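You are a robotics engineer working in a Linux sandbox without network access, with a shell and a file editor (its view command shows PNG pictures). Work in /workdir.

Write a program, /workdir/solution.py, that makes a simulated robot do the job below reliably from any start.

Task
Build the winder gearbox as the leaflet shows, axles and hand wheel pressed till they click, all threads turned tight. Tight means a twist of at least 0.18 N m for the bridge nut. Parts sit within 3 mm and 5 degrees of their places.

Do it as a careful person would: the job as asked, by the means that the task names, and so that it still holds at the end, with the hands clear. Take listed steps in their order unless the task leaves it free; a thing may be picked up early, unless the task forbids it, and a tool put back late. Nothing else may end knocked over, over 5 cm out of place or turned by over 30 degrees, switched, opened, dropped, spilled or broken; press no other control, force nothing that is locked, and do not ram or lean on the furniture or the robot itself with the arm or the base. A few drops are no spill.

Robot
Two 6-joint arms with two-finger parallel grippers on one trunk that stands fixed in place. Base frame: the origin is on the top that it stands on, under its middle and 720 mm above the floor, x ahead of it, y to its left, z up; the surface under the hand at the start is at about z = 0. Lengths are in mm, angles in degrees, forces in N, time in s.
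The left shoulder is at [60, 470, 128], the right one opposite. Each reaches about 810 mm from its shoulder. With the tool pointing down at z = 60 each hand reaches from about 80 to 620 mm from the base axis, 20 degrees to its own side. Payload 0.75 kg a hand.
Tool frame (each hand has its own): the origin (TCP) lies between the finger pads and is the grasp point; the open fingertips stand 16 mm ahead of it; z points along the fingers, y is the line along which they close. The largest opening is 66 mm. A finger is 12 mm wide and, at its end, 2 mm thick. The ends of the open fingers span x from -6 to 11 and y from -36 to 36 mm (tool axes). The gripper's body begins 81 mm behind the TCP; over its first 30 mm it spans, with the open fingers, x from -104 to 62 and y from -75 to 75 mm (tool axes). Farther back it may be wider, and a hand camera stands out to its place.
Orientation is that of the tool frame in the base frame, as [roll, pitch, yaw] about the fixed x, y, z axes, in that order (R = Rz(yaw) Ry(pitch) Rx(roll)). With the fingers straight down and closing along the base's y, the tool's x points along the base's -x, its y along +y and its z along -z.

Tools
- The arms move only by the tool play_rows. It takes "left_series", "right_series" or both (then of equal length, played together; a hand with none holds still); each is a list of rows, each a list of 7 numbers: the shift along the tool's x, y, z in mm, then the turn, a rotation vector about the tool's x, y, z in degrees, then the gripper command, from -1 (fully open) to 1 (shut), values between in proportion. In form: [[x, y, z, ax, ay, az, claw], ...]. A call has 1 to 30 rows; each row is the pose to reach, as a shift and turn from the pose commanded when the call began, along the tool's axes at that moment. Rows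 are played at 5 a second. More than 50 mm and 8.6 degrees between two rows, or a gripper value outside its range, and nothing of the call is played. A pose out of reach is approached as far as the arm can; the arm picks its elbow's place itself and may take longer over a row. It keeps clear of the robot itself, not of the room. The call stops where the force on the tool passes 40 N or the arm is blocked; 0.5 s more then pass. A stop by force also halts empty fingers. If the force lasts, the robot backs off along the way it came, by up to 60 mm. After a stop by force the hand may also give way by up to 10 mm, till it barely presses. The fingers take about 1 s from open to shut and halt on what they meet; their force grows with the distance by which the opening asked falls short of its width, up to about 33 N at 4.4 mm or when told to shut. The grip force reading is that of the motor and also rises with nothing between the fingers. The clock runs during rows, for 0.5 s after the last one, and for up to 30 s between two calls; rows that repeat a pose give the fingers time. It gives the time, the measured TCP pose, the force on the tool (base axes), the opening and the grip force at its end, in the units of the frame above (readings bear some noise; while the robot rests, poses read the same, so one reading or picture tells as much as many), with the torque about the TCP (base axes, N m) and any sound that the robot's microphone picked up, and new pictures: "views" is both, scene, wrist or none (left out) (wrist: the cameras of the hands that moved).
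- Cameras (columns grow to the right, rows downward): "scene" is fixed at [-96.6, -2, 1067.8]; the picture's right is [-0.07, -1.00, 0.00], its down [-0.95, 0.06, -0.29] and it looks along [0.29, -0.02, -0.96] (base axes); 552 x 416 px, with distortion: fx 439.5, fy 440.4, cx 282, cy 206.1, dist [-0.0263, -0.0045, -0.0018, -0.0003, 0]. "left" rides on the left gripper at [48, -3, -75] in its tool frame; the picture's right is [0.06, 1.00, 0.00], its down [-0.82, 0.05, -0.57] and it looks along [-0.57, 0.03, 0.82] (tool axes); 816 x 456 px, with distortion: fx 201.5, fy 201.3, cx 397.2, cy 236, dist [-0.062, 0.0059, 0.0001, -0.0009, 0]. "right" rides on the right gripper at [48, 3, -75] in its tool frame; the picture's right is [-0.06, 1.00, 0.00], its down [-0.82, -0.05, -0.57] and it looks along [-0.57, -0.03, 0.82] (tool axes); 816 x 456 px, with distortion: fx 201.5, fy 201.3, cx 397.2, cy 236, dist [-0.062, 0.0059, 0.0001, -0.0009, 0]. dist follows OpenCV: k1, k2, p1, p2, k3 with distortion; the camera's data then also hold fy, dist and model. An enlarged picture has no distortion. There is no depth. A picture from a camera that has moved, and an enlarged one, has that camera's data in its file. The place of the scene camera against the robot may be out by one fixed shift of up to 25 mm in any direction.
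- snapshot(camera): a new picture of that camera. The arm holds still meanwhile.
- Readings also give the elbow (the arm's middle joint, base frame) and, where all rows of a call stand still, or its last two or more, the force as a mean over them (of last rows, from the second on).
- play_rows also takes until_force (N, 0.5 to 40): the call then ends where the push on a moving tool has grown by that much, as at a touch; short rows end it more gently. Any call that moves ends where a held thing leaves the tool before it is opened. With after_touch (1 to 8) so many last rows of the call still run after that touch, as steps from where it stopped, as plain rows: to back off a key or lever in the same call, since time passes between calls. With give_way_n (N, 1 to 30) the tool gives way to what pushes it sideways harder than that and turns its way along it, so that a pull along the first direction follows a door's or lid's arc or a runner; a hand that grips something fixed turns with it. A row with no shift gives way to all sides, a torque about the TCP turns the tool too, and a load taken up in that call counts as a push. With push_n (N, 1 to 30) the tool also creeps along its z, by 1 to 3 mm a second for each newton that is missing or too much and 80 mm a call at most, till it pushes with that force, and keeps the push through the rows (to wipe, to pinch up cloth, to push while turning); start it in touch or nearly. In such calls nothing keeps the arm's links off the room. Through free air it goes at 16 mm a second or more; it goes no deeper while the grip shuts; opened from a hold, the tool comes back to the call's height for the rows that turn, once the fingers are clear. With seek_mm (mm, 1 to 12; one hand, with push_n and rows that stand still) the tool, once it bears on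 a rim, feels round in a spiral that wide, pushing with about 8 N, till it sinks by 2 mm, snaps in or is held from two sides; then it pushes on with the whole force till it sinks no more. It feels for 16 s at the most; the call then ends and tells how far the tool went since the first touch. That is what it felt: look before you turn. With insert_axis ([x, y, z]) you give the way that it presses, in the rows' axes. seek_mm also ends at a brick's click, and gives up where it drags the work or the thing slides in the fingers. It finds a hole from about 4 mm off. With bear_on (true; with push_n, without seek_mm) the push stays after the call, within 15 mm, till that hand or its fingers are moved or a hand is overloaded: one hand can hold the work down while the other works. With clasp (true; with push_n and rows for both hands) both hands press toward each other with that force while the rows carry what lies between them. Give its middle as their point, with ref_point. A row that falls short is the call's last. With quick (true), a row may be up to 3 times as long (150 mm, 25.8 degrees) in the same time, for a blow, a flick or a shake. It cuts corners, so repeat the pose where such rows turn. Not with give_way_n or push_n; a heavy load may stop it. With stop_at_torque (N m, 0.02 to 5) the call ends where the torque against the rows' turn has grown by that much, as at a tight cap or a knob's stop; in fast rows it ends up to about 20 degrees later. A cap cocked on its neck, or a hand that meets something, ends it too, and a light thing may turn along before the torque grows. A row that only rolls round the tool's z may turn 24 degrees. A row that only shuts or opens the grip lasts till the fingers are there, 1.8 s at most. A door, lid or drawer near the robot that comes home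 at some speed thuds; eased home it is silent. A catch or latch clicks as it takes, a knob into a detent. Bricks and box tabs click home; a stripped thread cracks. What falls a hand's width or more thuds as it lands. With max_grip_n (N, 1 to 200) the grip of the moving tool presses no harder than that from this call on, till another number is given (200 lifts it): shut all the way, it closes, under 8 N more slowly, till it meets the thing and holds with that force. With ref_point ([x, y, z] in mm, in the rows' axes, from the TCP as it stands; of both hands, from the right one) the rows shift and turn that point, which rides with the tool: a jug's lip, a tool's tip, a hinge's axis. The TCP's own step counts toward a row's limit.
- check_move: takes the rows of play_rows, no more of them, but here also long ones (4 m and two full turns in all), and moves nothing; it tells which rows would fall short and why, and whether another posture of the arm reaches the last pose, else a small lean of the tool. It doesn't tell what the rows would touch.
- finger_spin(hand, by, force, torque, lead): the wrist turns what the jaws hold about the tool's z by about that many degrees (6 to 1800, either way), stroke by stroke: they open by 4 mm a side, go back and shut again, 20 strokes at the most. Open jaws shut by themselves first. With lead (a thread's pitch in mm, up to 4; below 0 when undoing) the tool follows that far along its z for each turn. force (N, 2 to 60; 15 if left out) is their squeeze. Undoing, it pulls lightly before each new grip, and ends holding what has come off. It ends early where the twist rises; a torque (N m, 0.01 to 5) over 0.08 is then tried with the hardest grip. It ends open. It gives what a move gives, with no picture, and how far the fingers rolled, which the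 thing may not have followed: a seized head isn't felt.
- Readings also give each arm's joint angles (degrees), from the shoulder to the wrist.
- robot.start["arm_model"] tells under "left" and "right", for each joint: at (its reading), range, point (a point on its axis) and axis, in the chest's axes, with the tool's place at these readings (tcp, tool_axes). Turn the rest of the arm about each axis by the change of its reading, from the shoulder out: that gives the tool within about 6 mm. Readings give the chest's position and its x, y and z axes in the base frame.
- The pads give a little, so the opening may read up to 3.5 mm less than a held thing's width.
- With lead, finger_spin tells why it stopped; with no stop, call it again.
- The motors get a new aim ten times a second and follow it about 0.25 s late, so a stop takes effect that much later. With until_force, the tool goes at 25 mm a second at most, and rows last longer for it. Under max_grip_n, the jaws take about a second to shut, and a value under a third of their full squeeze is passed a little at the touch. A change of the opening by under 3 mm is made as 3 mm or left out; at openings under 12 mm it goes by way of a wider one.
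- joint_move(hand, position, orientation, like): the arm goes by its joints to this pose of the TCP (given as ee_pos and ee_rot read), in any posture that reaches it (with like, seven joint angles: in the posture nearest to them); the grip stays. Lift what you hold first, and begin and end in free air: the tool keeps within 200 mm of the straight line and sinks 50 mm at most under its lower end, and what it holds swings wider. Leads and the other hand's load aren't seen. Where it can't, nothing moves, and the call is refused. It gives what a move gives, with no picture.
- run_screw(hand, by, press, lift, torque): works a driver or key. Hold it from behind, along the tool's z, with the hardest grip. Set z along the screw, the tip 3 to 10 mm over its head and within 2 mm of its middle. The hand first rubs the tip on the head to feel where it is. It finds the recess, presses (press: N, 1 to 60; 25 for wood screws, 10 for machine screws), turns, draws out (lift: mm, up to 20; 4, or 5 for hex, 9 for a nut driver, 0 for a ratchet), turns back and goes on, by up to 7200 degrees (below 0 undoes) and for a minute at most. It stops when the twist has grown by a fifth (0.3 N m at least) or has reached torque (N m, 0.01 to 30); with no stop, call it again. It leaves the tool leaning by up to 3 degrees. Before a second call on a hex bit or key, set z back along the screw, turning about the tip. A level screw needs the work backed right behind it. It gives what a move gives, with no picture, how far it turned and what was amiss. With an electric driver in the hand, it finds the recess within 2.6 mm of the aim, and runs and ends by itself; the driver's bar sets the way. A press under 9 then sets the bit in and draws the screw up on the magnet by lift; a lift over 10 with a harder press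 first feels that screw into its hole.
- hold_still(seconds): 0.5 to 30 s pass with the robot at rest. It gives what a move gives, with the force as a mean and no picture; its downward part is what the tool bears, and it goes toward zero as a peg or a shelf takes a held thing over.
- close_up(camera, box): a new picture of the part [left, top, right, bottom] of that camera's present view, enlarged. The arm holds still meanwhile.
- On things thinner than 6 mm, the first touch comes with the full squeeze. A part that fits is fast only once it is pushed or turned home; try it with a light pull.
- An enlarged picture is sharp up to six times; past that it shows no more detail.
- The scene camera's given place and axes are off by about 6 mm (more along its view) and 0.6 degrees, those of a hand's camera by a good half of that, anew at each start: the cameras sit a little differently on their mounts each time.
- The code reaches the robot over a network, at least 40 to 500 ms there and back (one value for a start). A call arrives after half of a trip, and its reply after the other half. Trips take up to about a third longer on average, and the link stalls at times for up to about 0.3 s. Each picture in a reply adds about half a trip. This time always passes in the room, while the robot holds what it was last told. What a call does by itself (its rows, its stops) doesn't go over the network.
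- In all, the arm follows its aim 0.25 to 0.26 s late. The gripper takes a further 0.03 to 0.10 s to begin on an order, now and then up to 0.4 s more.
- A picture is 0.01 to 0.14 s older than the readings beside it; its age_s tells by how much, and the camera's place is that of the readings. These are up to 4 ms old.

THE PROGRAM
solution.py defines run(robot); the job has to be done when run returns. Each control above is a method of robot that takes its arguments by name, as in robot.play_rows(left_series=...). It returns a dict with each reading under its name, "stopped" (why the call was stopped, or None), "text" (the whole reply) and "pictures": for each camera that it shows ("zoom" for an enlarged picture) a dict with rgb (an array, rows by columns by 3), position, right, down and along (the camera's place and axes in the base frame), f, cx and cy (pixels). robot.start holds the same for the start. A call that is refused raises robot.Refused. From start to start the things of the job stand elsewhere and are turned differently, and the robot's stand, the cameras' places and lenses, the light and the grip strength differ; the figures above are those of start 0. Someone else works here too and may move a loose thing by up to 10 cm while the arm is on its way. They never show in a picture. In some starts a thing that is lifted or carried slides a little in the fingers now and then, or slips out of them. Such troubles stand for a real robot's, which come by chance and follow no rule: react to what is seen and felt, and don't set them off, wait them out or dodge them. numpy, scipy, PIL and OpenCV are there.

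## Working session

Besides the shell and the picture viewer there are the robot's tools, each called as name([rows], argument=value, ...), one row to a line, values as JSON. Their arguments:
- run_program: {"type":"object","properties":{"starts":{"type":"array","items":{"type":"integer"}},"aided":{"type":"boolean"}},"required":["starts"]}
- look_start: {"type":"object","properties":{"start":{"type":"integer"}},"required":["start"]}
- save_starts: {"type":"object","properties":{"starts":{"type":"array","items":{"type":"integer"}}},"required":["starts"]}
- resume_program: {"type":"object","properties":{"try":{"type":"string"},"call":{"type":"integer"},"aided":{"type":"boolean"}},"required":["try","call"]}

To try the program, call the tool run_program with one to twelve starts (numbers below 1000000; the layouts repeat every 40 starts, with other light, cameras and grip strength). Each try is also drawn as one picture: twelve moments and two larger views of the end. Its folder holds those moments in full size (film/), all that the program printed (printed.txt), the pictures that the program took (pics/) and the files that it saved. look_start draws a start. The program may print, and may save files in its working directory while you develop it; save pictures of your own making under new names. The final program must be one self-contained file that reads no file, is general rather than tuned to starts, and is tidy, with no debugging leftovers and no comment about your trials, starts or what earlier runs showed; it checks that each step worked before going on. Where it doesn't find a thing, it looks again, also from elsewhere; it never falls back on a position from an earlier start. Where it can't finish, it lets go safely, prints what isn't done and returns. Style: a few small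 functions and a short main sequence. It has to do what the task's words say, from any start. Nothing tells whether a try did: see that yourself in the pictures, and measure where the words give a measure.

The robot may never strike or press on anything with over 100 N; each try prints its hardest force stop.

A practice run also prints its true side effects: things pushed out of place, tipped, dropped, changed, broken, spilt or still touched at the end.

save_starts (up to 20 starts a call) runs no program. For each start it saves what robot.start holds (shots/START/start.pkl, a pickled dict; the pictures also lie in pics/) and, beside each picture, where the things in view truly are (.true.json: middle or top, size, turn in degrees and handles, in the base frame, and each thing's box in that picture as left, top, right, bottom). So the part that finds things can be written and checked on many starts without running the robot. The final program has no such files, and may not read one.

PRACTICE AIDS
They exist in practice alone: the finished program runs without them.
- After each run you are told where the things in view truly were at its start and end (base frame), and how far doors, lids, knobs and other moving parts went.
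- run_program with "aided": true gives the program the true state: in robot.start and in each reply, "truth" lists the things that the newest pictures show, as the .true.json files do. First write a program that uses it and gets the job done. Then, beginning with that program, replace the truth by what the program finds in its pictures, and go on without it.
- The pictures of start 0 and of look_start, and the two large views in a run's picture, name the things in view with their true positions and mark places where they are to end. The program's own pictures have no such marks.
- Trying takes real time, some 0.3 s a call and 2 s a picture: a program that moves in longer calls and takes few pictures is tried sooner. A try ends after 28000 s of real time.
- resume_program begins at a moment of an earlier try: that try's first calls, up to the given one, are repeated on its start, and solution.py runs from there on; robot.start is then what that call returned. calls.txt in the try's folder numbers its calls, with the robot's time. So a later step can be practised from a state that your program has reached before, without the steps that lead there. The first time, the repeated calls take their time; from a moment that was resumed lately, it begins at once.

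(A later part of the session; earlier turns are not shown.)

```bash
cd /workdir && cat src/a_math.py src/b_shapes.py src/c_vision.py
```

```text
import re
from collections import namedtuple
from itertools import product

import cv2
import numpy as np
from numpy.linalg import inv, norm
from scipy.ndimage import gaussian_filter1d
from scipy.optimize import least_squares
from scipy.spatial.transform import Rotation

UP = np.array([0.0, 0.0, 1.0])

# ---------------------------------------------------------------- poses (mm, degrees)


def pose(place=(0, 0, 0), turn=(0, 0, 0)):
    """A 4 x 4 pose from a place and a rotation vector."""
    T = np.eye(4)
    T[:3, :3] = cv2.Rodrigues(np.radians(np.array(turn, float)))[0]
    T[:3, 3] = place
    return T


def shift(x, y, z):
    return pose((x, y, z))


def spin(axis, angle):
    return pose(turn=np.eye(3)[axis] * angle)


def twist(x):
    return pose(x[:3], x[3:6])


def untwist(T):
    return np.r_[T[:3, 3], Rotation.from_matrix(T[:3, :3]).as_rotvec(degrees=True)]


def carry(T, points):
    return np.asarray(points, float) @ T[:3, :3].T + T[:3, 3]


def unit(v):
    return v / (norm(v, axis=-1, keepdims=True) + 1e-12)


def heading(v):
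    return np.degrees(np.arctan2(v[1], v[0]))


def wrap(angle):
    return (angle + 180) % 360 - 180


def downward(place, yaw, lean=0):
    """Fingers down, the camera on the side `yaw`; `lean` tips the fingers away from it."""
    return pose(place, (0, 0, yaw)) @ spin(0, 180) @ spin(1, -lean)


# ---------------------------------------------------------------- arm geometry

SHOULDER = np.array([60.0, 470.0, 128.0])
UPPER_ARM, FOREARM, HAND = np.hypot(300, 60), 300.0, 199.7
CRANK = np.degrees(np.arctan2(60, 300))
STIFFNESS = np.array([0.75, 4.4, 4.0, 0.18, 0.65, 0.18])  # N m per degree
FRICTION = np.array([0.35, 0.65, 0.6, 0.2, 0.2, 0.35])  # degrees that a joint trails its aim
WRIST = np.array([0, 0, 0, 1, 1, 1])
MOUNT = {1: twist([47.6, -2.9, -74.1, -28.07, -26.45, 83.63]),
         -1: twist([48.0, 3.05, -74.7, -26.86, -28.53, 90.21])}


def links(q, side):
    """The frames after each joint: waist, shoulder, elbow, forearm roll, wrist pitch, tool roll."""
    frames = [pose(SHOULDER * [1, side, 1], (0, 0, q[0]))]
    for step in (spin(1, q[1]), pose((60, 0, 300), (0, q[2] - 90, 0)),
                 pose((FOREARM, 0, 0), (q[3], 0, 0)), spin(1, q[4]),
                 spin(1, 90) @ pose((0, 0, HAND), (0, 0, q[5]))):
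        frames.append(frames[-1] @ step)
    return frames


def tool_at(q, side):
    return links(q, side)[-1]


def wrist_of(T, side):
    return T[:3, 3] - HAND * T[:3, 2] - SHOULDER * [1, side, 1]


def joints_for(T, side):
    wrist = wrist_of(T, side)
    span = norm(wrist)

    def corner(a, b, c):
        return np.degrees(np.arccos(np.clip((a * a + b * b - c * c) / (2 * a * b), -1, 1)))

    waist = heading(wrist)
    shoulder = heading((wrist[2], norm(wrist[:2]))) - corner(UPPER_ARM, span, FOREARM) - CRANK
    elbow = 180 - corner(UPPER_ARM, FOREARM, span) + CRANK
    rest = inv(spin(2, waist) @ spin(1, shoulder + elbow - 90)) @ T @ spin(1, -90)
    return np.r_[waist, shoulder, elbow, Rotation.from_matrix(rest[:3, :3]).as_euler("XYX", degrees=True)]


def sag(q):
    """How far each motor's aim must lead its joint to bear the arm's weight."""
    waist, *_, tool = links(q, 1)
    out, across = tool[:3, 2] @ waist[:3, :2]
    upper, fore = np.sin(np.radians(q[1] + CRANK)), np.sin(np.radians(q[1] + q[2]))
    return np.array([0, -0.45 * upper - 0.9 * fore - 0.3 * out, -0.63 * fore - 0.2 * out,
                     0.6 * across, -0.25 * out, 0])


def levers(q, side, point):
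    """Which way and how far this point moves for a degree of each joint."""
    return np.radians([np.cross(frame[:3, axis], point - frame[:3, 3])
                       for frame, axis in zip(links(q, side), (2, 1, 1, 0, 1, 2))])


# ---------------------------------------------------------------- shapes

Tier = namedtuple("Tier", "foot top radius bevel teeth", defaults=(0, None))


def strokes(corners, spacing=1.0):
    """Points along a chain of corners, each with its direction, as rows of six."""
    corners = np.asarray(corners, float)
    rows = []
    for a, b in zip(corners, corners[1:]):
        count = max(1, round(norm(b - a) / spacing))
        rows += [np.r_[a + (b - a) * (i + 0.5) / count, unit(b - a)] for i in range(count)]
    return np.array(rows)


def circle(radius, z, x=0.0):
    a = np.linspace(0, 2 * np.pi, int(20 + 3 * radius), endpoint=False)
    return np.c_[x + radius * np.cos(a), radius * np.sin(a), z + 0 * a, -np.sin(a), np.cos(a), 0 * a]


def toothed(count, flank, z):
    """The rim of a toothed face with a gap at angle 0; `flank` runs from a tooth's middle on, as (pitches, radius)."""
    pitches, r = np.transpose([(-s, r) for s, r in flank[:0:-1]] + flank)
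    angles = 2 * np.pi / count * (np.arange(count)[:, None] + 0.5 + pitches)
    return np.vstack([strokes(np.c_[r * np.cos(a), r * np.sin(a), z + 0 * a], 2) for a in angles])


class Turned:
    """A round part standing on its foot: tiers about a bore with a bevelled mouth."""

    def __init__(self, *tiers, bore=0.0, mouth=0.0):
        self.tiers, self.bore = tiers, bore + mouth
        self.height, self.radius = tiers[-1].top, max(tier.radius for tier in tiers)
        self.half = np.array([self.radius, self.radius, self.height / 2])
        self.face = max(tiers, key=lambda tier: tier.radius).top
        self.patch = circle((bore + tiers[-1].radius) / 2, self.height)[:, :3]
        teeth = [tier.teeth[0] for tier in tiers if tier.teeth]
        self.toothed = bool(teeth)
        self.turns = np.arange(0, 360 / min(teeth), 90 / max(teeth)) if teeth else [0]
        rims = [circle(self.bore, self.height)] if bore else []
        rims += [circle(bore, self.height - mouth)] if mouth else []
        for foot, top, radius, bevel, teeth in tiers:
            if teeth:
                rims.append(toothed(*teeth, top))
            else:
                rims += [circle(radius, foot), circle(radius - bevel, top)]
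                rims += [circle(radius, top - bevel)] if bevel else []
        self.rims = np.vstack(rims)

    def edges(self, eye):
        found = [self.rims]
        for tier in self.tiers:
            for side in (1, -1) if not tier.teeth else ():
                a = np.arctan2(eye[1], eye[0]) + side * np.arccos(min(1, tier.radius / norm(eye[:2])))
                x, y = tier.radius * np.cos(a), tier.radius * np.sin(a)
                found.append(strokes([(x, y, tier.foot), (x, y, tier.top - tier.bevel)], 1.5))
        return np.vstack(found)

    def gap(self, p):
        r, z = np.hypot(p[..., 0], p[..., 1]), p[..., 2]
        outside = [np.max([r - radius, foot - z, z - top, (r - radius + z - top + bevel) / 2], axis=0)
                   for foot, top, radius, bevel, _ in self.tiers]
        return np.maximum(np.min(outside, axis=0), self.bore - r if self.bore else -r - 9)


class Plate:
    """A slab with rounded corners and circles, as (x, radius), on its top."""

    def __init__(self, length, width, foot, height, corner, circles=()):
        self.half = np.array([length, width, height]) / 2
        self.height = self.face = height
        self.patch, self.turns, self.toothed = circle(10, height)[:, :3], np.arange(-2.1, 2.2, 0.7), False
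        x, y = self.half[:2]
        sides = [strokes(ends, 3) for z in (foot, height) for s in (1, -1)
                 for ends in ([(corner - x, s * y, z), (x - corner, s * y, z)],
                              [(s * x, corner - y, z), (s * x, y - corner, z)])]
        self.rims = np.vstack(sides + [circle(radius, height, at) for at, radius in circles])

    def edges(self, eye):
        return self.rims

    def gap(self, p):
        return (abs(p - UP * self.half) - self.half).max(-1)


class Fingers:
    """Both fingers in the tool frame, at some opening."""

    def __init__(self, width):
        self.width = width

    def edges(self, eye):
        return np.vstack([strokes((chain + [0, self.width / 2, 0]) * [1, s, 1])
                          for s in (1, -1) for chain in FINGER_EDGES])

    def gap(self, p):
        x, y, back = p[..., 0], abs(p[..., 1]) - self.width / 2, TIP[2] - p[..., 2]
        return np.max([-back, back - 100, 0.105 * back - y, y - np.interp(back, (0, 56, 96), (2, 26, 30)),
                       np.interp(back, (0, 70), (TIP[0] - 5, -29)) - x,
                       x - np.interp(back, (0, 54, 70), (TIP[0] + 5, 20, 30))], axis=0)


TIP = np.array([3.1, 0.0, 16.7])
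FINGER_EDGES = TIP + [[(5, 2, 0), (10.5, 14.3, -28)], [(5, 0, 0), (-5, 0, 0)], [(-5, 0, 0), (-11.7, 1.85, -20)]]

PITCH, STUD_X, BED_TOP, AXLE_FOOT, REST_TOP = 36.35, 115.0, 16.0, 6.0, 12.0
WHEEL_TEETH = 24, [(0, 25.7), (0.075, 25.7), (0.225, 24), (0.3, 21.5), (0.5, 21.5)]
PINION_TEETH = 12, [(0, 13.7), (0.06, 13.7), (0.225, 12), (0.26, 9.5), (0.5, 9.5)]
LOBES = 12, [(0, 13), (0.3, 11.9), (0.5, 11.7)]


def tube(height):
    return Turned(Tier(0, height, 6.5, 0.4), bore=3.15, mouth=0.6)


SHAPES = {
    "bed": Plate(260, 76.1, 2.6, BED_TOP, 8, [(i * PITCH, 3) for i in range(-2, 3)]
                 + [(i * PITCH, radius) for i in (-2, 2) for radius in (14.15, 16.95)]),
    "bridge": Plate(256, 30, 0, 6, 10, [(x, 3.45) for x in (-STUD_X, -PITCH, 0, PITCH, 2 * PITCH, STUD_X)] + [(-2 * PITCH, 7.45)]),
    "rack": Plate(190, 40, 0, 24, 4), "rest": Plate(170, 46, 0, 12, 2),
    "stud": Turned(Tier(0, 62, 3, 1.2)),
    "axle": Turned(Tier(1.2, 64, 3, 1.2)),
    "short spacer": tube(9), "medium spacer": tube(18), "long spacer": tube(27), "pillar": tube(48),
    "input gear": Turned(Tier(0, 8, 13.7, 0, PINION_TEETH), Tier(8, 59, 7, 0.4), Tier(59, 67, 5, 0.4),
                         bore=3.15, mouth=0.5),
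    "double gear": Turned(Tier(0, 8, 25.7, 0, WHEEL_TEETH), Tier(8, 17, 13.7, 0, PINION_TEETH), bore=3.15),
    "output gear": Turned(Tier(0, 8, 25.7, 0, WHEEL_TEETH), Tier(8, 20, 15.3), bore=3.15),
    "nut": Turned(Tier(0, 4, 6.5), Tier(4, 15, 13, 0, LOBES), bore=3.15),
    "hand wheel": Turned(Tier(0, 15, 21, 2)),
}


NOWHERE = shift(0, 0, -999)


class Thing:
    """A shape at a pose; with a `base`, the pose is reckoned from that thing and rides with it."""

    def __init__(self, name, at, base=None, shape=None):
        self.name, self.at, self.base, self.shape = name, at, base, shape or SHAPES[name]
        self.step = None

    @property
    def T(self):
        return self.at if self.base is None else self.base.T @ self.at

    @T.setter
    def T(self, T):
        self.at = T if self.base is None else inv(self.base.T) @ T

    def lose(self):
        self.at, self.base, self.step = NOWHERE, None, None

    def gap(self, points):
        """Roughly how far these points lie outside of it."""
        return self.shape.gap(carry(inv(self.T), points))

    @property
    def place(self):
        return self.T[:3, 3]

    def cage(self, margin):
        """The corners of a box round it."""
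        x, y = self.shape.half[:2] + margin
        return carry(self.T, [(i * x, j * y, z) for i in (1, -1) for j in (1, -1) for z in (0, self.shape.height)])


# ---------------------------------------------------------------- pictures


class View:
    """A picture taken from the pose T, with the fingers that stand in it."""

    def __init__(self, picture, T, fingers):
        self.rgb = picture["rgb"].astype(np.float32) + 8
        self.f = np.array([picture["f"], picture.get("fy", picture["f"])])
        self.centre = np.array([picture["cx"], picture["cy"]])
        self.T, self.fingers, self.slopes = T, fingers, {}
        self.size, self.white = np.array(self.rgb.shape[1::-1]), np.percentile(self.rgb[::4, ::4], 90, axis=(0, 1))

    def pixels(self, points, camera=None):
        p = carry(inv(self.T if camera is None else camera), points)
        return np.clip(p[..., :2] / np.maximum(p[..., 2:], 1e-3), -9, 9) * self.f + self.centre

    def sample(self, uv, image=None):
        """Colours at an array of pixels, NaN outside the picture."""
        uv = uv.astype(np.float32)
        return cv2.remap(self.rgb if image is None else image, uv[..., 0], uv[..., 1], cv2.INTER_LINEAR,
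                         borderMode=cv2.BORDER_CONSTANT, borderValue=(np.nan,) * 4)

    def plan(self, z):
        """A map of what lies at the height z round the picture's middle: its cells and their log colours."""
        ray = self.T[:3, :3] @ np.r_[(self.size / 2 - self.centre) / self.f, 1]
        cells = self.T[:3, 3] + ray * (z - self.T[2, 3]) / ray[2] + square(270)
        return cells, np.log(self.sample(self.pixels(cells)))

    def hides(self, points, screens):
        """Which points lie outside the picture, or behind the fingers or one of `screens`."""
        rays = points[:, None] + unit(self.T[:3, 3] - points)[:, None] * SIGHT_STEPS[:, None]
        hidden = (abs(self.pixels(points) / self.size - 0.5) > 0.495).any(1)
        for thing in screens:
            hidden |= (thing.gap(rays) < -0.05).any(1)
        return hidden | (self.fingers.gap(rays) < 0.3).any(1)

    def outline(self, things, screens=()):
        """The edges of these things that should show."""
        found = [moved(thing.T, thing.shape.edges(carry(inv(thing.T), self.T[:3, 3]))) for thing in things]
        edges = np.vstack(found)
        return edges[~self.hides(edges[:, :3], {*things, *screens})]

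    def across(self, edges):
        """Each edge point's pixel, the way across the edge there, and the pixels per mm."""
        uv = self.pixels(edges[:, :3])
        along = self.pixels(edges[:, :3] + 0.1 * edges[:, 3:]) - uv
        depth = carry(inv(self.T), edges[:, :3])[:, 2:]
        return uv, unit(along[:, ::-1] * [1, -1]), self.f[0] / np.maximum(depth, 10)


SIGHT_STEPS = np.r_[0.5, 1, 2, 3, np.arange(4, 60, 2), np.arange(60, 260, 5)]


def moved(T, edges):
    return np.c_[carry(T, edges[:, :3]), edges[:, 3:] @ T[:3, :3].T]


def trace(view, edges, reach):
    """Finds each edge within `reach` mm: its pixel, and the way across it, scaled to mm and by trust."""
    uv, normal, scale = view.across(edges)
    offsets = np.arange(-reach - 1, reach + 1, 0.1)
    line = uv[:, None] + (normal * scale)[:, None] * offsets[:, None]
    aside = (normal[:, ::-1] * [1, -1] * scale)[:, None]
    colours = np.mean([view.sample(line + aside * s) for s in (-0.25, 0, 0.25)], axis=0)
    sigma = max(1.2, 10 / np.median(scale))
    slope = np.nan_to_num(norm(gaussian_filter1d(colours, sigma, axis=1, order=1), axis=2))
    contrast = np.nan_to_num(2.5 * sigma * slope / gaussian_filter1d(colours.mean(2), sigma, axis=1))
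    peak = (slope >= np.roll(slope, 1, 1)) & (slope > np.roll(slope, -1, 1)) & (abs(offsets) < reach)
    merit = peak * np.minimum(contrast, 0.3) * np.exp(-(offsets / reach) ** 2)
    rows, best = np.arange(len(uv)), np.clip(merit.argmax(1), 1, len(offsets) - 2)
    a, b, c = (slope[rows, best + i] for i in (-1, 0, 1))
    offset = offsets[best] + 0.1 * np.clip((a - c) / (2 * (a - 2 * b + c) - 1e-9), -1, 1)
    trust = (merit[rows, best] > 0) * np.clip(contrast[rows, best] / 0.15 - 0.3, 0, 1)
    return uv + normal * scale * offset[:, None], normal / scale * trust[:, None]


def fit(view, T, edges, doubt, reaches=(1.5, 1.0, 0.6, 0.4)):
    """Refines the pose T of what has these edges; `doubt` is how far each freedom may be off.

    Returns the pose and the share of the edges that were met."""
    if len(edges) < 12:
        return T, 0.0
    edges, x = moved(inv(T), edges), np.zeros(6)
    for reach in reaches:
        uv, normal = trace(view, moved(T @ twist(x), edges), reach)

        def misfit(x):
            off = view.pixels(carry(T @ twist(x), edges[:, :3])) - uv
            return np.r_[(off * normal).sum(1), 0.05 * len(edges) ** 0.5 * x / doubt]

        x = least_squares(misfit, x, loss=lambda z: lenient(z, len(edges)), f_scale=reach / 3, max_nfev=20).x
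    trust = norm(normal * view.across(moved(T @ twist(x), edges))[2], axis=1)
    return T @ twist(x), np.mean(trust * (abs(misfit(x)[:-6]) < 0.25 * trust))


def lenient(z, count):
    """A loss that forgives outliers among the first `count` residuals only."""
    loss = np.array([z, np.ones_like(z), np.zeros_like(z)])
    t = 1 + z[:count]
    loss[:, :count] = np.log(t), 1 / t, -1 / t ** 2
    return loss


def match(view, edges, moves, blur):
    """How well the picture bears out these edges, shifted by each of `moves`: up to 1."""
    if len(edges) < 12:
        return np.zeros(len(moves))
    _, normal, scale = view.across(edges)
    sigma = max(0.8, round(2 * blur * np.median(scale)) / 2)
    if sigma not in view.slopes:
        smooth = cv2.GaussianBlur(np.log(view.rgb), (0, 0), sigma)
        view.slopes[sigma] = [cv2.Sobel(smooth, -1, i, 1 - i) * sigma * 0.3 for i in (1, 0)]
    uv = view.pixels(edges[:, :3] + moves[:, None])
    gx, gy = (np.nan_to_num(view.sample(uv, slope)) for slope in view.slopes[sigma])
    across, whole = ((gx * normal[:, :1] + gy * normal[:, 1:]) ** 2).sum(2), (gx ** 2 + gy ** 2).sum(2)
    return ((2 * across - whole) / (whole + 0.08 ** 2)).mean(1)


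def grid(reach, step):
    x, y = np.meshgrid(*[np.arange(-reach, reach + step / 2, step)] * 2)
    return np.c_[x.ravel(), y.ravel(), 0 * x.ravel()]


def square(reach):
    """The cells of a map."""
    count = int(reach / 1.5)
    return grid(count * 1.5, 1.5).reshape(2 * count + 1, -1, 3)


def resemblance(field, pattern):
    """How like the pattern a map is round each cell, up to 1."""
    def mean(image, kernel):
        return cv2.filter2D(image.astype(np.float32), -1, kernel / kernel.sum())

    known, filled = ~np.isnan(field), np.nan_to_num(field)
    shares, means, squares = ([mean(image, np.maximum(sign * pattern, 0)) for sign in (1, -1)]
                              for image in (known, filled, filled ** 2))
    seen = np.minimum(*shares) > 0.8
    means, squares = (np.array(sums) / np.maximum(shares, 0.5) for sums in (means, squares))
    return seen * (means[0] - means[1]) / 2 / np.sqrt(abs(squares.mean(0) - means.mean(0) ** 2) + 0.05 ** 2)


def peaks(cells, scores, count):
    """The highest summits of a map, as (score, place)."""
    summits = np.where(scores >= cv2.dilate(scores, np.ones((11, 11))), scores, -1).ravel()
    return [(summits[i], cells.reshape(-1, 3)[i]) for i in np.argsort(-summits)[:count]]


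def first(pair):
    return pair[0]
```

```bash
cd /workdir && cat src/e_cal.py src/f_plan.py src/g_find.py
```

```text
# ---------------------------------------------------------------- calibration

Sight = namedtuple("Sight", "arm q view points uv normal")


def adjust(arms, bed, sights):
    """Fits both arms' faults and the bed's place to what was seen of the bed."""
    doubt, yaw = np.tile([1.8] * 6 + [0.4] * 3 + [0.25] * 3, 2), heading(bed.T[:3, 0])

    def misfit(x):
        B, off = pose((*x[24:26], 0), (0, 0, x[26])), []
        for s in sights:
            camera = s.arm.tool(s.q, x[:12] if s.arm is arms[0] else x[12:24]) @ s.arm.mount
            off.append(((s.view.pixels(carry(B, s.points), camera) - s.uv) * s.normal).sum(1))
        return np.r_[np.concatenate(off), 0.6 * x[:24] / doubt, 0.1 * (x[26] - yaw)]

    count = sum(len(s.uv) for s in sights)
    x = np.r_[arms[0].fault, arms[1].fault, bed.T[:2, 3], yaw]
    x = least_squares(misfit, x, loss=lambda z: lenient(z, count), f_scale=max(0.3, 40 / count), max_nfev=25).x
    arms[0].fault, arms[1].fault, bed.at = x[:12], x[12:24], pose((*x[24:26], 0), (0, 0, x[26]))
    for s in sights:
        s.view.fingers.at = s.arm.tool(s.q, s.arm.fault)
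        s.view.T = s.view.fingers.at @ s.arm.mount


def find_rings(view):
    """The middles of the bed's teal and blue rings, as far as they show, by their x on the bed."""
    inner, ring, outer = (np.exp(-(norm(square(26), axis=2) - radius) ** 2 / 4) for radius in (11, 15.5, 20))
    cells, colours = view.plan(BED_TOP)
    scores = np.minimum(*(resemblance(colours @ (-1, 0.5, 0.5), ring - beside) for beside in (inner, outer)))
    found, rim = {}, circle(15.5, 0)[:, :3]
    for score, place in peaks(cells, scores, 3):
        on, within = np.log(view.sample(view.pixels(np.array([place + rim, place + 0.65 * rim]))))
        red, green, blue = np.median(np.nan_to_num(on - within), axis=0)
        if score > 0.55 and blue - red > 0.2:
            found.setdefault(2 * PITCH * (1 if blue - green > 0.3 * (blue - red) else -1), place)
    P('rings', list(found))
    return found


def find_bed(bench):
    """Places the bed roughly, by its two rings."""
    rings = {}
    for view in bench.tour():
        rings.update(find_rings(view))
        if len(rings) == 2:
            teal, blue = (rings[x] for x in sorted(rings))
            bench.bed.at = pose((teal + blue) / 2 * [1, 1, 0], (0, 0, heading(blue - teal)))
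            return
    raise Trouble("the bed is not to be seen")


def calibrate(bench):
    """Looks at the bed from many postures to learn where the hands truly are."""
    bed, sights = bench.bed, []
    for arm in bench.arms:
        arm.fault = np.zeros(12)
    find_bed(bench)
    for arm in bench.arms:
        bench.make_way(arm)
        for back, height, roll, lean in ((70, 200, 0, 0), (40, 150, 70, 0), (40, 150, -70, 0), (160, 130, 0, 25),
                                         (0, 210, 140 * arm.side, 0)):
            away = (bed.place - SHOULDER * [1, arm.side, 0]) * [1, 1, 0]
            place = bed.place - unit(away) * max(back, norm(away) - 500) + UP * height
            place[0] = min(place[0], 330)
            arm.travel(downward(place, heading(away) + 180 + roll, lean), rest=4)
            if not arm.fingers_seen:
                arm.find_fingers()
            view = arm.look(bed.cage(25))
            rings = find_rings(view)
            if rings:
                points, seen = np.repeat([[(x, 0, BED_TOP) for x in rings], list(rings.values())], 2, axis=1)
                scale = norm(seen[0] - view.T[:3, 3]) / view.f[0]
                sights.append(Sight(arm, arm.q, view, points, view.pixels(seen), np.tile(np.eye(2), (len(rings), 1)) * scale))
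                adjust(bench.arms, bed, sights)
    for reach in (2.5, 1.5, 1.0, 0.7) if sights else ():
        for i, s in enumerate(sights):
            edges = s.view.outline([bed], bench.things)
            sights[i] = Sight(*s[:3], carry(inv(bed.T), edges[:, :3]), *trace(s.view, edges, reach))
        adjust(bench.arms, bed, sights)
    P('calibrated', np.array([support(s.view, [bed]) for s in sights]), bench.arms[0].fault[:6], bench.arms[1].fault[:6], untwist(bed.T))
    if any(sum(s.arm is arm and support(s.view, [bed]) > 0.3 for s in sights) < 3 for arm in bench.arms):
        raise Trouble("the hands' pictures of the bed do not agree")
    bench.calibrated = True


# ---------------------------------------------------------------- room for the hand

Grip = namedtuple("Grip", "height width")
GRIPS = {"axle": Grip(27, 6), "short spacer": Grip(4, 13), "medium spacer": Grip(10, 13),
         "long spacer": Grip(18, 13), "pillar": Grip(36, 13), "input gear": Grip(52, 14),
         "double gear": Grip(11.5, 27), "output gear": Grip(13, 30.6), "bridge": Grip(1, 30),
         "nut": Grip(6.5, 26), "hand wheel": Grip(7, 42)}
CLEAR = 95.0  # whatever is carried this high passes over everything
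HAND_BOXES = np.array([[(-35, -75, -111), (30, 75, -81)], [(-120, -25, -140), (-60, 25, -88)],
                       [(30, -25, -110), (62, 25, -68)], [(-45, -40, -240), (45, 40, -111)]], float)
HAND_CORNERS = np.array([np.where((i & 1, i & 2, i & 4), *box) for box in HAND_BOXES for i in range(8)])
STANDS = (0, 40, 270, 300), (0, 24, 57, 300)  # heights, and how far the stands at the back lean away there
TRUNK = np.vstack([circle(45, z) for z in (20, 60, 100, 130)] + [circle(22, z, -z / 4) for z in range(80, 400, 20)]
                  + [circle(radius, z) + np.r_[SHOULDER * [1, side, 0], 0, 0, 0] for side in (1, -1)
                     for radius, z in ((110, 10), (110, 50), (110, 88), (85, 88), (55, 130), (55, 180))])[:, :3]


def hand_at(point, yaw, lean=0):
    """The tool's pose with the fingertips at this point."""
    return downward(point, yaw, lean) @ pose(-TIP)


def strain(T, side):
    """How awkward this pose is for an arm; infinite out of reach."""
    span = norm(wrist_of(T, side))
    if span > 592:
        return np.inf
    q = joints_for(T, side)
    if abs(q[5]) > 160 or abs(q[0]) > 150 or not 15 < q[4] < 122:
        return np.inf
    return (q[5] / 110) ** 2 + (max(0, span - 555) / 25) ** 2


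def clearance(T, opening, points, backdrop):
    """How near the hand comes to these points and to the leaning backdrop on its way down to T."""
    p = carry(inv(T), points - UP * np.arange(0, 60, 12)[:, None, None])
    boxes = [np.maximum(low - p, p - high).max(-1).min() for low, high in HAND_BOXES]
    x, _, z = carry(T, HAND_CORNERS).T
    return min(Fingers(opening).gap(p).min(), *boxes, (backdrop + np.interp(z, *STANDS) - x).min())


def stance(bench, arm, foot, grip, lean, yaws, part):
    """The cost and yaw of the best way for this arm to take this grip on what stands at `foot`."""
    if norm(foot - SHOULDER * [1, arm.side, 0]) > 570 + 4 * abs(lean):
        return np.inf, 0
    points = np.vstack([TRUNK] + [carry(thing.T, thing.shape.rims[::3, :3]) for thing in bench.others(part)
                                  if norm((thing.place - foot)[:2]) > 5 and not isinstance(thing.shape, Plate)])
    points = np.vstack([points[norm((points - foot)[:, :2], axis=1) < 260], -999 * UP])
    options = [(np.inf, 0)]
    for yaw in yaws:
        low, high = (hand_at((*foot[:2], z + grip.height), yaw, lean) for z in (foot[2], CLEAR))
        cost = max(strain(low, arm.side), strain(high, arm.side))
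        if cost < min(options)[0]:
            room = clearance(low, grip.width + 12, points, bench.backdrop + 20 * (part.name == "bridge"))
            options.append((cost + max(0, 14 - room) ** 2 / 20 + 30 * (room < 0), yaw))
    return min(options)


ALL_ROUND = range(0, 360, 15)
Move = namedtuple("Move", "cost arm lean pick_yaw place_yaw goal")


def best_move(bench, part, start, goal, leans):
    """The handiest way for one arm to bring a part from one pose to another."""
    best, ways = Move(np.inf, *[None] * 5), [(ALL_ROUND, ALL_ROUND)]
    if part.name == "bridge":
        ways = [[[heading(T[:3, 0]) + flip] for T in (start, goal)] for flip in (0, 180)]
    for lean, arm, yaws in product(leans, bench.arms, ways):
        cost, chosen = abs(lean) / 6, []
        for T, choice in zip((start, goal), yaws):
            if cost < best.cost:
                extra, yaw = stance(bench, arm, T[:3, 3], GRIPS[part.name], lean, choice, part)
                cost, chosen = cost + extra, chosen + [yaw]
        if cost < best.cost:
            best = Move(cost, arm, lean, *chosen, goal)
    return best


LEANS = 0, 8, -8, 16, -16, 24, -24


def stops(bench, part):
    """Where a part may be set down on its way: an axle in a free hole, anything else on the bare table."""
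    if part.name == "axle":
        holes = [bench.bed.T @ shift(i * PITCH, 0, AXLE_FOOT) for i in range(-2, 3)]
        return [T for T in holes if all(norm(T[:3, 3] - thing.place) > 5 for thing in bench.things)]
    spots = np.array(list(product(range(95, 320, 20), range(-300, 301, 25), [2])), float)
    room = np.min([thing.gap(spots + UP * thing.place[2]) for thing in bench.others(part) + bench.rests], axis=0)
    spots = sorted(spots[room > part.shape.half[0] + 16], key=lambda spot: norm(abs(spot) - SHOULDER * [1, -1, 0]))
    return [shift(x, y, 0) for x, y, _ in spots[:40]]


def next_move(bench, part, goal, straight):
    """The move to the goal, or to a stop on the way there if two moves are handier than one."""
    last_leans = [0] if part.name == "nut" else LEANS
    best = best_move(bench, part, part.T, goal, last_leans)
    least = best.cost - {"hand wheel": 1, "bridge": 99}.get(part.name, 3)
    for stop in stops(bench, part) if least > 0 and not (straight and least < np.inf) else ():
        second = best_move(bench, part, stop, goal, last_leans[:2])
        if second.cost < least and norm((stop - goal)[:3, 3]) > 5:
            first = best_move(bench, part, part.T, stop, LEANS)
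            if first.cost + second.cost < least:
                best, least = first, first.cost + second.cost
    if best.cost == np.inf:
        raise Trouble(f"the {part.name} is out of reach")
    return best


# ---------------------------------------------------------------- finding things

WHITE, TEAL = (1, 1, 1), (0.35, 0.61, 0.61)
PAINTS = {"rack": (0.73, 0.6, 0.45), "bridge": (0.78, 0.2, 0.22), "double gear": (1.03, 0.54, 0.32),
          "output gear": (0.34, 0.47, 0.83), "hand wheel": TEAL, "input gear": TEAL, "pillar": (0.7, 0.57, 0.27),
          "nut": (0.25, 0.25, 0.25), "long spacer": WHITE, "medium spacer": WHITE, "short spacer": WHITE}


def best_guess(bench, view, part, moves, turns=(0,), blur=0.5):
    """Which of these shifts and turns of a part, with what rides on it, the picture bears out best: (score, pose)."""
    family, options = bench.family(part), []
    screens = [thing for thing in bench.things if thing not in family and norm(thing.place - part.place) < 200]
    for turn in turns:
        guess = [Thing(thing.name, part.T @ spin(2, turn) @ inv(part.T) @ thing.T) for thing in family]
        scores = match(view, view.outline(guess, screens * (part is not bench.bed)), moves, blur)
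        options.append((scores.max(), pose(moves[scores.argmax()]) @ part.T @ spin(2, turn)))
    return max(options, key=first)


def painted(view, name, T):
    """How well the colour on top of what stands at T suits this part, up to 1."""
    colours = view.sample(view.pixels(carry(T, SHAPES[name].patch))[None])[0]
    off = np.log(np.median(np.nan_to_num(colours, nan=1), axis=0) / view.white / PAINTS[name])
    return np.exp(-off.var() / 0.2 ** 2 - off.mean() ** 2 / 1.3 ** 2)


def sightings(view, name):
    """Where something of this part's outline and colour shows in the picture, as (score, pose, view)."""
    shape, paint, found = SHAPES[name], np.log(PAINTS[name]), []
    cells, colours = view.plan(shape.face + REST_TOP * (name == "bridge"))
    field = colours @ unit(paint - paint.mean() + 0.001)
    around = square(shape.half[0] + 8)
    bore = norm(around, axis=2) < 2.9
    for yaw in range(0, 180, 20) if isinstance(shape, Plate) else [0]:
        gap = shape.gap(carry(spin(2, -yaw), around + UP * (shape.face - 0.1)))
        outside = (gap > 0) * (gap < 3 + shape.half[1] / 4) * (10 * bore + (name != "nut"))
        for score, place in peaks(cells, resemblance(field, (gap < 0) - outside), 24 if name == "nut" else 8):
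            T = pose(place - UP * shape.face, (0, 0, yaw))
            found.append((score * painted(view, name, T), T, view))
    return found


def refine(bench, views, view, part):
    """Fits a roughly placed part to a picture; a plate, whose holes repeat, also along its length and end for end."""
    if isinstance(part.shape, Plate):
        part.T = best_guess(bench, view, part, grid(24, 2), np.arange(-12, 13, 3), 1.2)[1]
        view = max(views, key=lambda view: len(view.outline([part])) - norm(view.T[:3, 3] - part.place) / 10)
    part.T = best_guess(bench, view, part, grid(5, 0.8), part.shape.turns)[1]
    if isinstance(part.shape, Plate):
        moves = np.array(list(product(np.arange(-80, 80, 0.8), (-0.8, 0, 0.8), [0]))) @ part.T[:3, :3].T
        part.T = best_guess(bench, view, part, moves, (0, 180))[1]


def candidates(bench, views, part):
    """Poses that the part may have, the likeliest first, with how well all the pictures bear them out."""
    plate, tried, options = isinstance(part.shape, Plate), [], []
    for score, T, view in sorted((s for view in views for s in sightings(view, part.name)), key=first, reverse=True):
        if score < 0.2 or len(tried) == (4 if plate else 16):
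            break
        if all(norm(T[:3, 3] - place) > 4 + 20 * plate for place in tried) and bench.is_free(T[:3, 3]):
            tried.append(T[:3, 3])
            part.T = T
            refine(bench, views, view, part)
            scores = [best_guess(bench, view, part, grid(4, 0.8))[0] * painted(view, part.name, part.T)
                      for view in views if not view.hides(carry(part.T, part.shape.patch), []).any()]
            options.append((sum(scores) / (len(scores) + 1), part.T))
            part.T = NOWHERE
    return sorted(options, key=first, reverse=True)


def find_bed_again(bench, views):
    """Looks for the bed farther off if no picture shows it in its place."""
    bed, before = bench.bed, bench.bed.T
    if max(best_guess(bench, view, bed, grid(8, 1))[0] for view in views) < 0.3:
        view = max(views, key=lambda view: len(view.outline([bed])))
        bed.T = best_guess(bench, view, bed, grid(112, 4), np.arange(-45, 46, 3), 2.5)[1]
        score, T = best_guess(bench, view, bed, grid(6, 0.8), np.arange(-2, 2.1, 0.5))
        bed.T = T if score > 0.3 else before


def survey(bench):
    """Finds the bed and all that stands loose on the table; what is in doubt gets a close look."""
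    views, parts = list(bench.tour()), [thing for thing in bench.things if thing.name in PAINTS and thing.base is None]
    find_bed_again(bench, views)
    if any(map(bench.held, bench.arms)):
        return
    rack, along = bench.rack, bench.rack.T[:3, 0]
    for part in parts:
        part.lose()
    for name in PAINTS:
        missing = [part for part in parts if part.name == name]
        for support, T in candidates(bench, views, missing[0]) if missing else ():
            if missing and support > 0.1 and bench.is_free(T[:3, 3]):
                missing[0].T = T
                P('found', name, support, T[:3, 3], heading(T[:3, 0]))
                if support > 0.22 and "spacer" not in name or name in GRIPS and confirm(bench, missing[0]):
                    missing.pop(0)
                else:
                    missing[0].T = NOWHERE
    if rack.T[:3, 0] @ along < 0:
        rack.T = rack.T @ spin(2, 180)
    bench.rests += [Thing("rest", part.T @ shift(0, 0, -REST_TOP)) for part in parts if part.name == "bridge"]
    bench.backdrop = max(bench.backdrop, *(part.place[0] + 38 for part in parts))


def confirm(bench, part):
    """Looks at a part from close by and from two sides, which shows whether it has the right height."""
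    move, rays, top = best_move(bench, part, part.T, part.T, LEANS), [], part.place[2] + part.shape.height
    if move.cost == np.inf:
        return False
    arm, inward = move.arm, np.array([250, 300 * move.arm.side, 0]) - part.place
    hover(bench, move, part)
    for aside in (0, 90 * np.sign(inward @ arm.T[:3, 1])):
        if aside:
            arm.glide(pose(unit(inward) * 20) @ arm.T @ shift(0, aside, 0), step=25, rest=4)
        if not locate(bench, arm, part, 12):
            return False
        rays.append((carry(arm.T, arm.mount[:3, 3]), part.place + UP * part.shape.height))
    (eye, seen), (other_eye, other_seen) = rays
    along = np.linalg.lstsq(np.c_[seen - eye, other_eye - other_seen], other_eye - eye, rcond=None)[0][0]
    meeting = eye + along * (seen - eye)
    P('confirm', meeting - UP * top)
    part.T = pose(meeting - UP * part.shape.height - part.place) @ part.T
    return abs(meeting[2] - top) < 4.5


def locate(bench, arm, part, reach):
    """Looks for a part within `reach` of where it should stand; returns whether it is there."""
    view = arm.look(part.cage(reach + 3))
    guess = Thing(part.name, best_guess(bench, view, part, grid(reach, 0.8), part.shape.turns)[1])
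    edges = view.outline([guess], bench.others(part))
    T, share = fit(view, guess.T, edges, np.array([3, 3, 1, 0.3, 0.3, 3]), (1, 0.6, 0.4))
    if share > 0.25:
        part.T = pose(T[:3, 3], (0, 0, heading(T[:3, 0])))
    return share > 0.25


def support(view, things, screens=()):
    """How well the picture bears out that these things stand where they are thought to, up to 1."""
    return match(view, view.outline(things, screens), np.zeros((1, 3)), 0.4)[0]


def see_bed(bench, view):
    """Finds the bed afresh in this picture."""
    bed, options = bench.bed, []
    before = bed.T
    for reach in (0, 12):
        bed.T = best_guess(bench, view, bed, grid(reach, 1))[1]
        edges = view.outline(bench.family(bed), bench.things)
        bed.T = fit(view, bed.T, edges, np.array([2, 2, 0.5, 0.1, 0.1, 0.5]), (2.5, 1.5, 1, 0.6, 0.4))[0]
        options.append((support(view, bench.family(bed), bench.things), bed.T))
        bed.T = before
        if options[0][0] > 0.7:
            break
    score, T = max(options, key=first)
    P('  bed', score)
    if score < 0.3:
        raise Trouble("the bed is not where it was")
    bed.T = T


def see_held(view, part):
    """Checks how the part sits in the fingers, between which it may have slid, tipped or turned.

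    A shift along the line of sight hardly shows in the picture, so it takes the strongest evidence."""
    hand, options = part.base.T, []
    before = part.at
    moves = np.array(list(product(np.arange(-7, 7.1, 0.5), [0], range(-9, 10)))) @ hand[:3, :3].T
    costs = norm(moves, axis=1) / 33 + (moves @ unit(part.place - view.T[:3, 3]) / 12) ** 2
    costs *= 1 if part.name in ("axle", "nut", "short spacer") else 0.25
    for tilt, turn in product(range(-15, 16, 3), part.shape.turns if part.shape.toothed else [0]):
        tipped = hand @ pose(TIP, (0, tilt, 0)) @ pose(-TIP) @ part.at @ spin(2, turn)
        scores = match(view, view.outline([Thing(part.name, tipped)]), moves, 0.4) - costs
        options.append((scores.max() - abs(tilt) / 50, pose(moves[scores.argmax()]) @ tipped))
    score, T = max(options, key=first)
    part.T = fit(view, T, view.outline([Thing(part.name, T)]), np.array([0.5, 0.5, 0.2, 0.3, 0.3, 3]), (0.8, 0.6, 0.4))[0]
    P('held', support(view, [part]), score, untwist(part.at @ inv(before))[3:], (part.at - before)[:3, 3])
    mark(view, view.outline([part]), 'held')


def see_top(bench, view, part):
    """Finds the top of a standing axle, which leans till it has clicked: (score, how far off its place)."""
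    edges, moves = view.outline([part], bench.others(part)), grid(8, 0.4)
    edges = edges[edges[:, 2] > part.place[2] + part.shape.height - 8]
    return max(zip(match(view, edges, moves, 0.4) - norm(moves, axis=1) / 100, moves), key=first)


def see_seated(bench, arm, part):
    """Checks that the part just let go stands on its seat, and notes how its teeth stand."""
    view = arm.look(part.cage(30))
    see_bed(bench, view)
    score, T = best_guess(bench, view, part, grid(1 + 1.5 * part.shape.toothed, 0.5), part.shape.turns, 0.4)
    if part.name == "axle":
        score = arm.snapped + see_top(bench, view, part)[0]
    P('seated', score)
    if score < 0.25:
        part.lose()
        raise Trouble(f"the {part.name} is not on its seat")
    if part.shape.toothed:
        edges = view.outline([Thing(part.name, T)], bench.others(part))
        T = fit(view, T, edges, np.array([1, 1, 0.5, 0.5, 0.5, 5]), (1, 0.6, 0.4))[0]
        part.T = pose(part.place, (0, 0, heading(T[:3, 0])))
```

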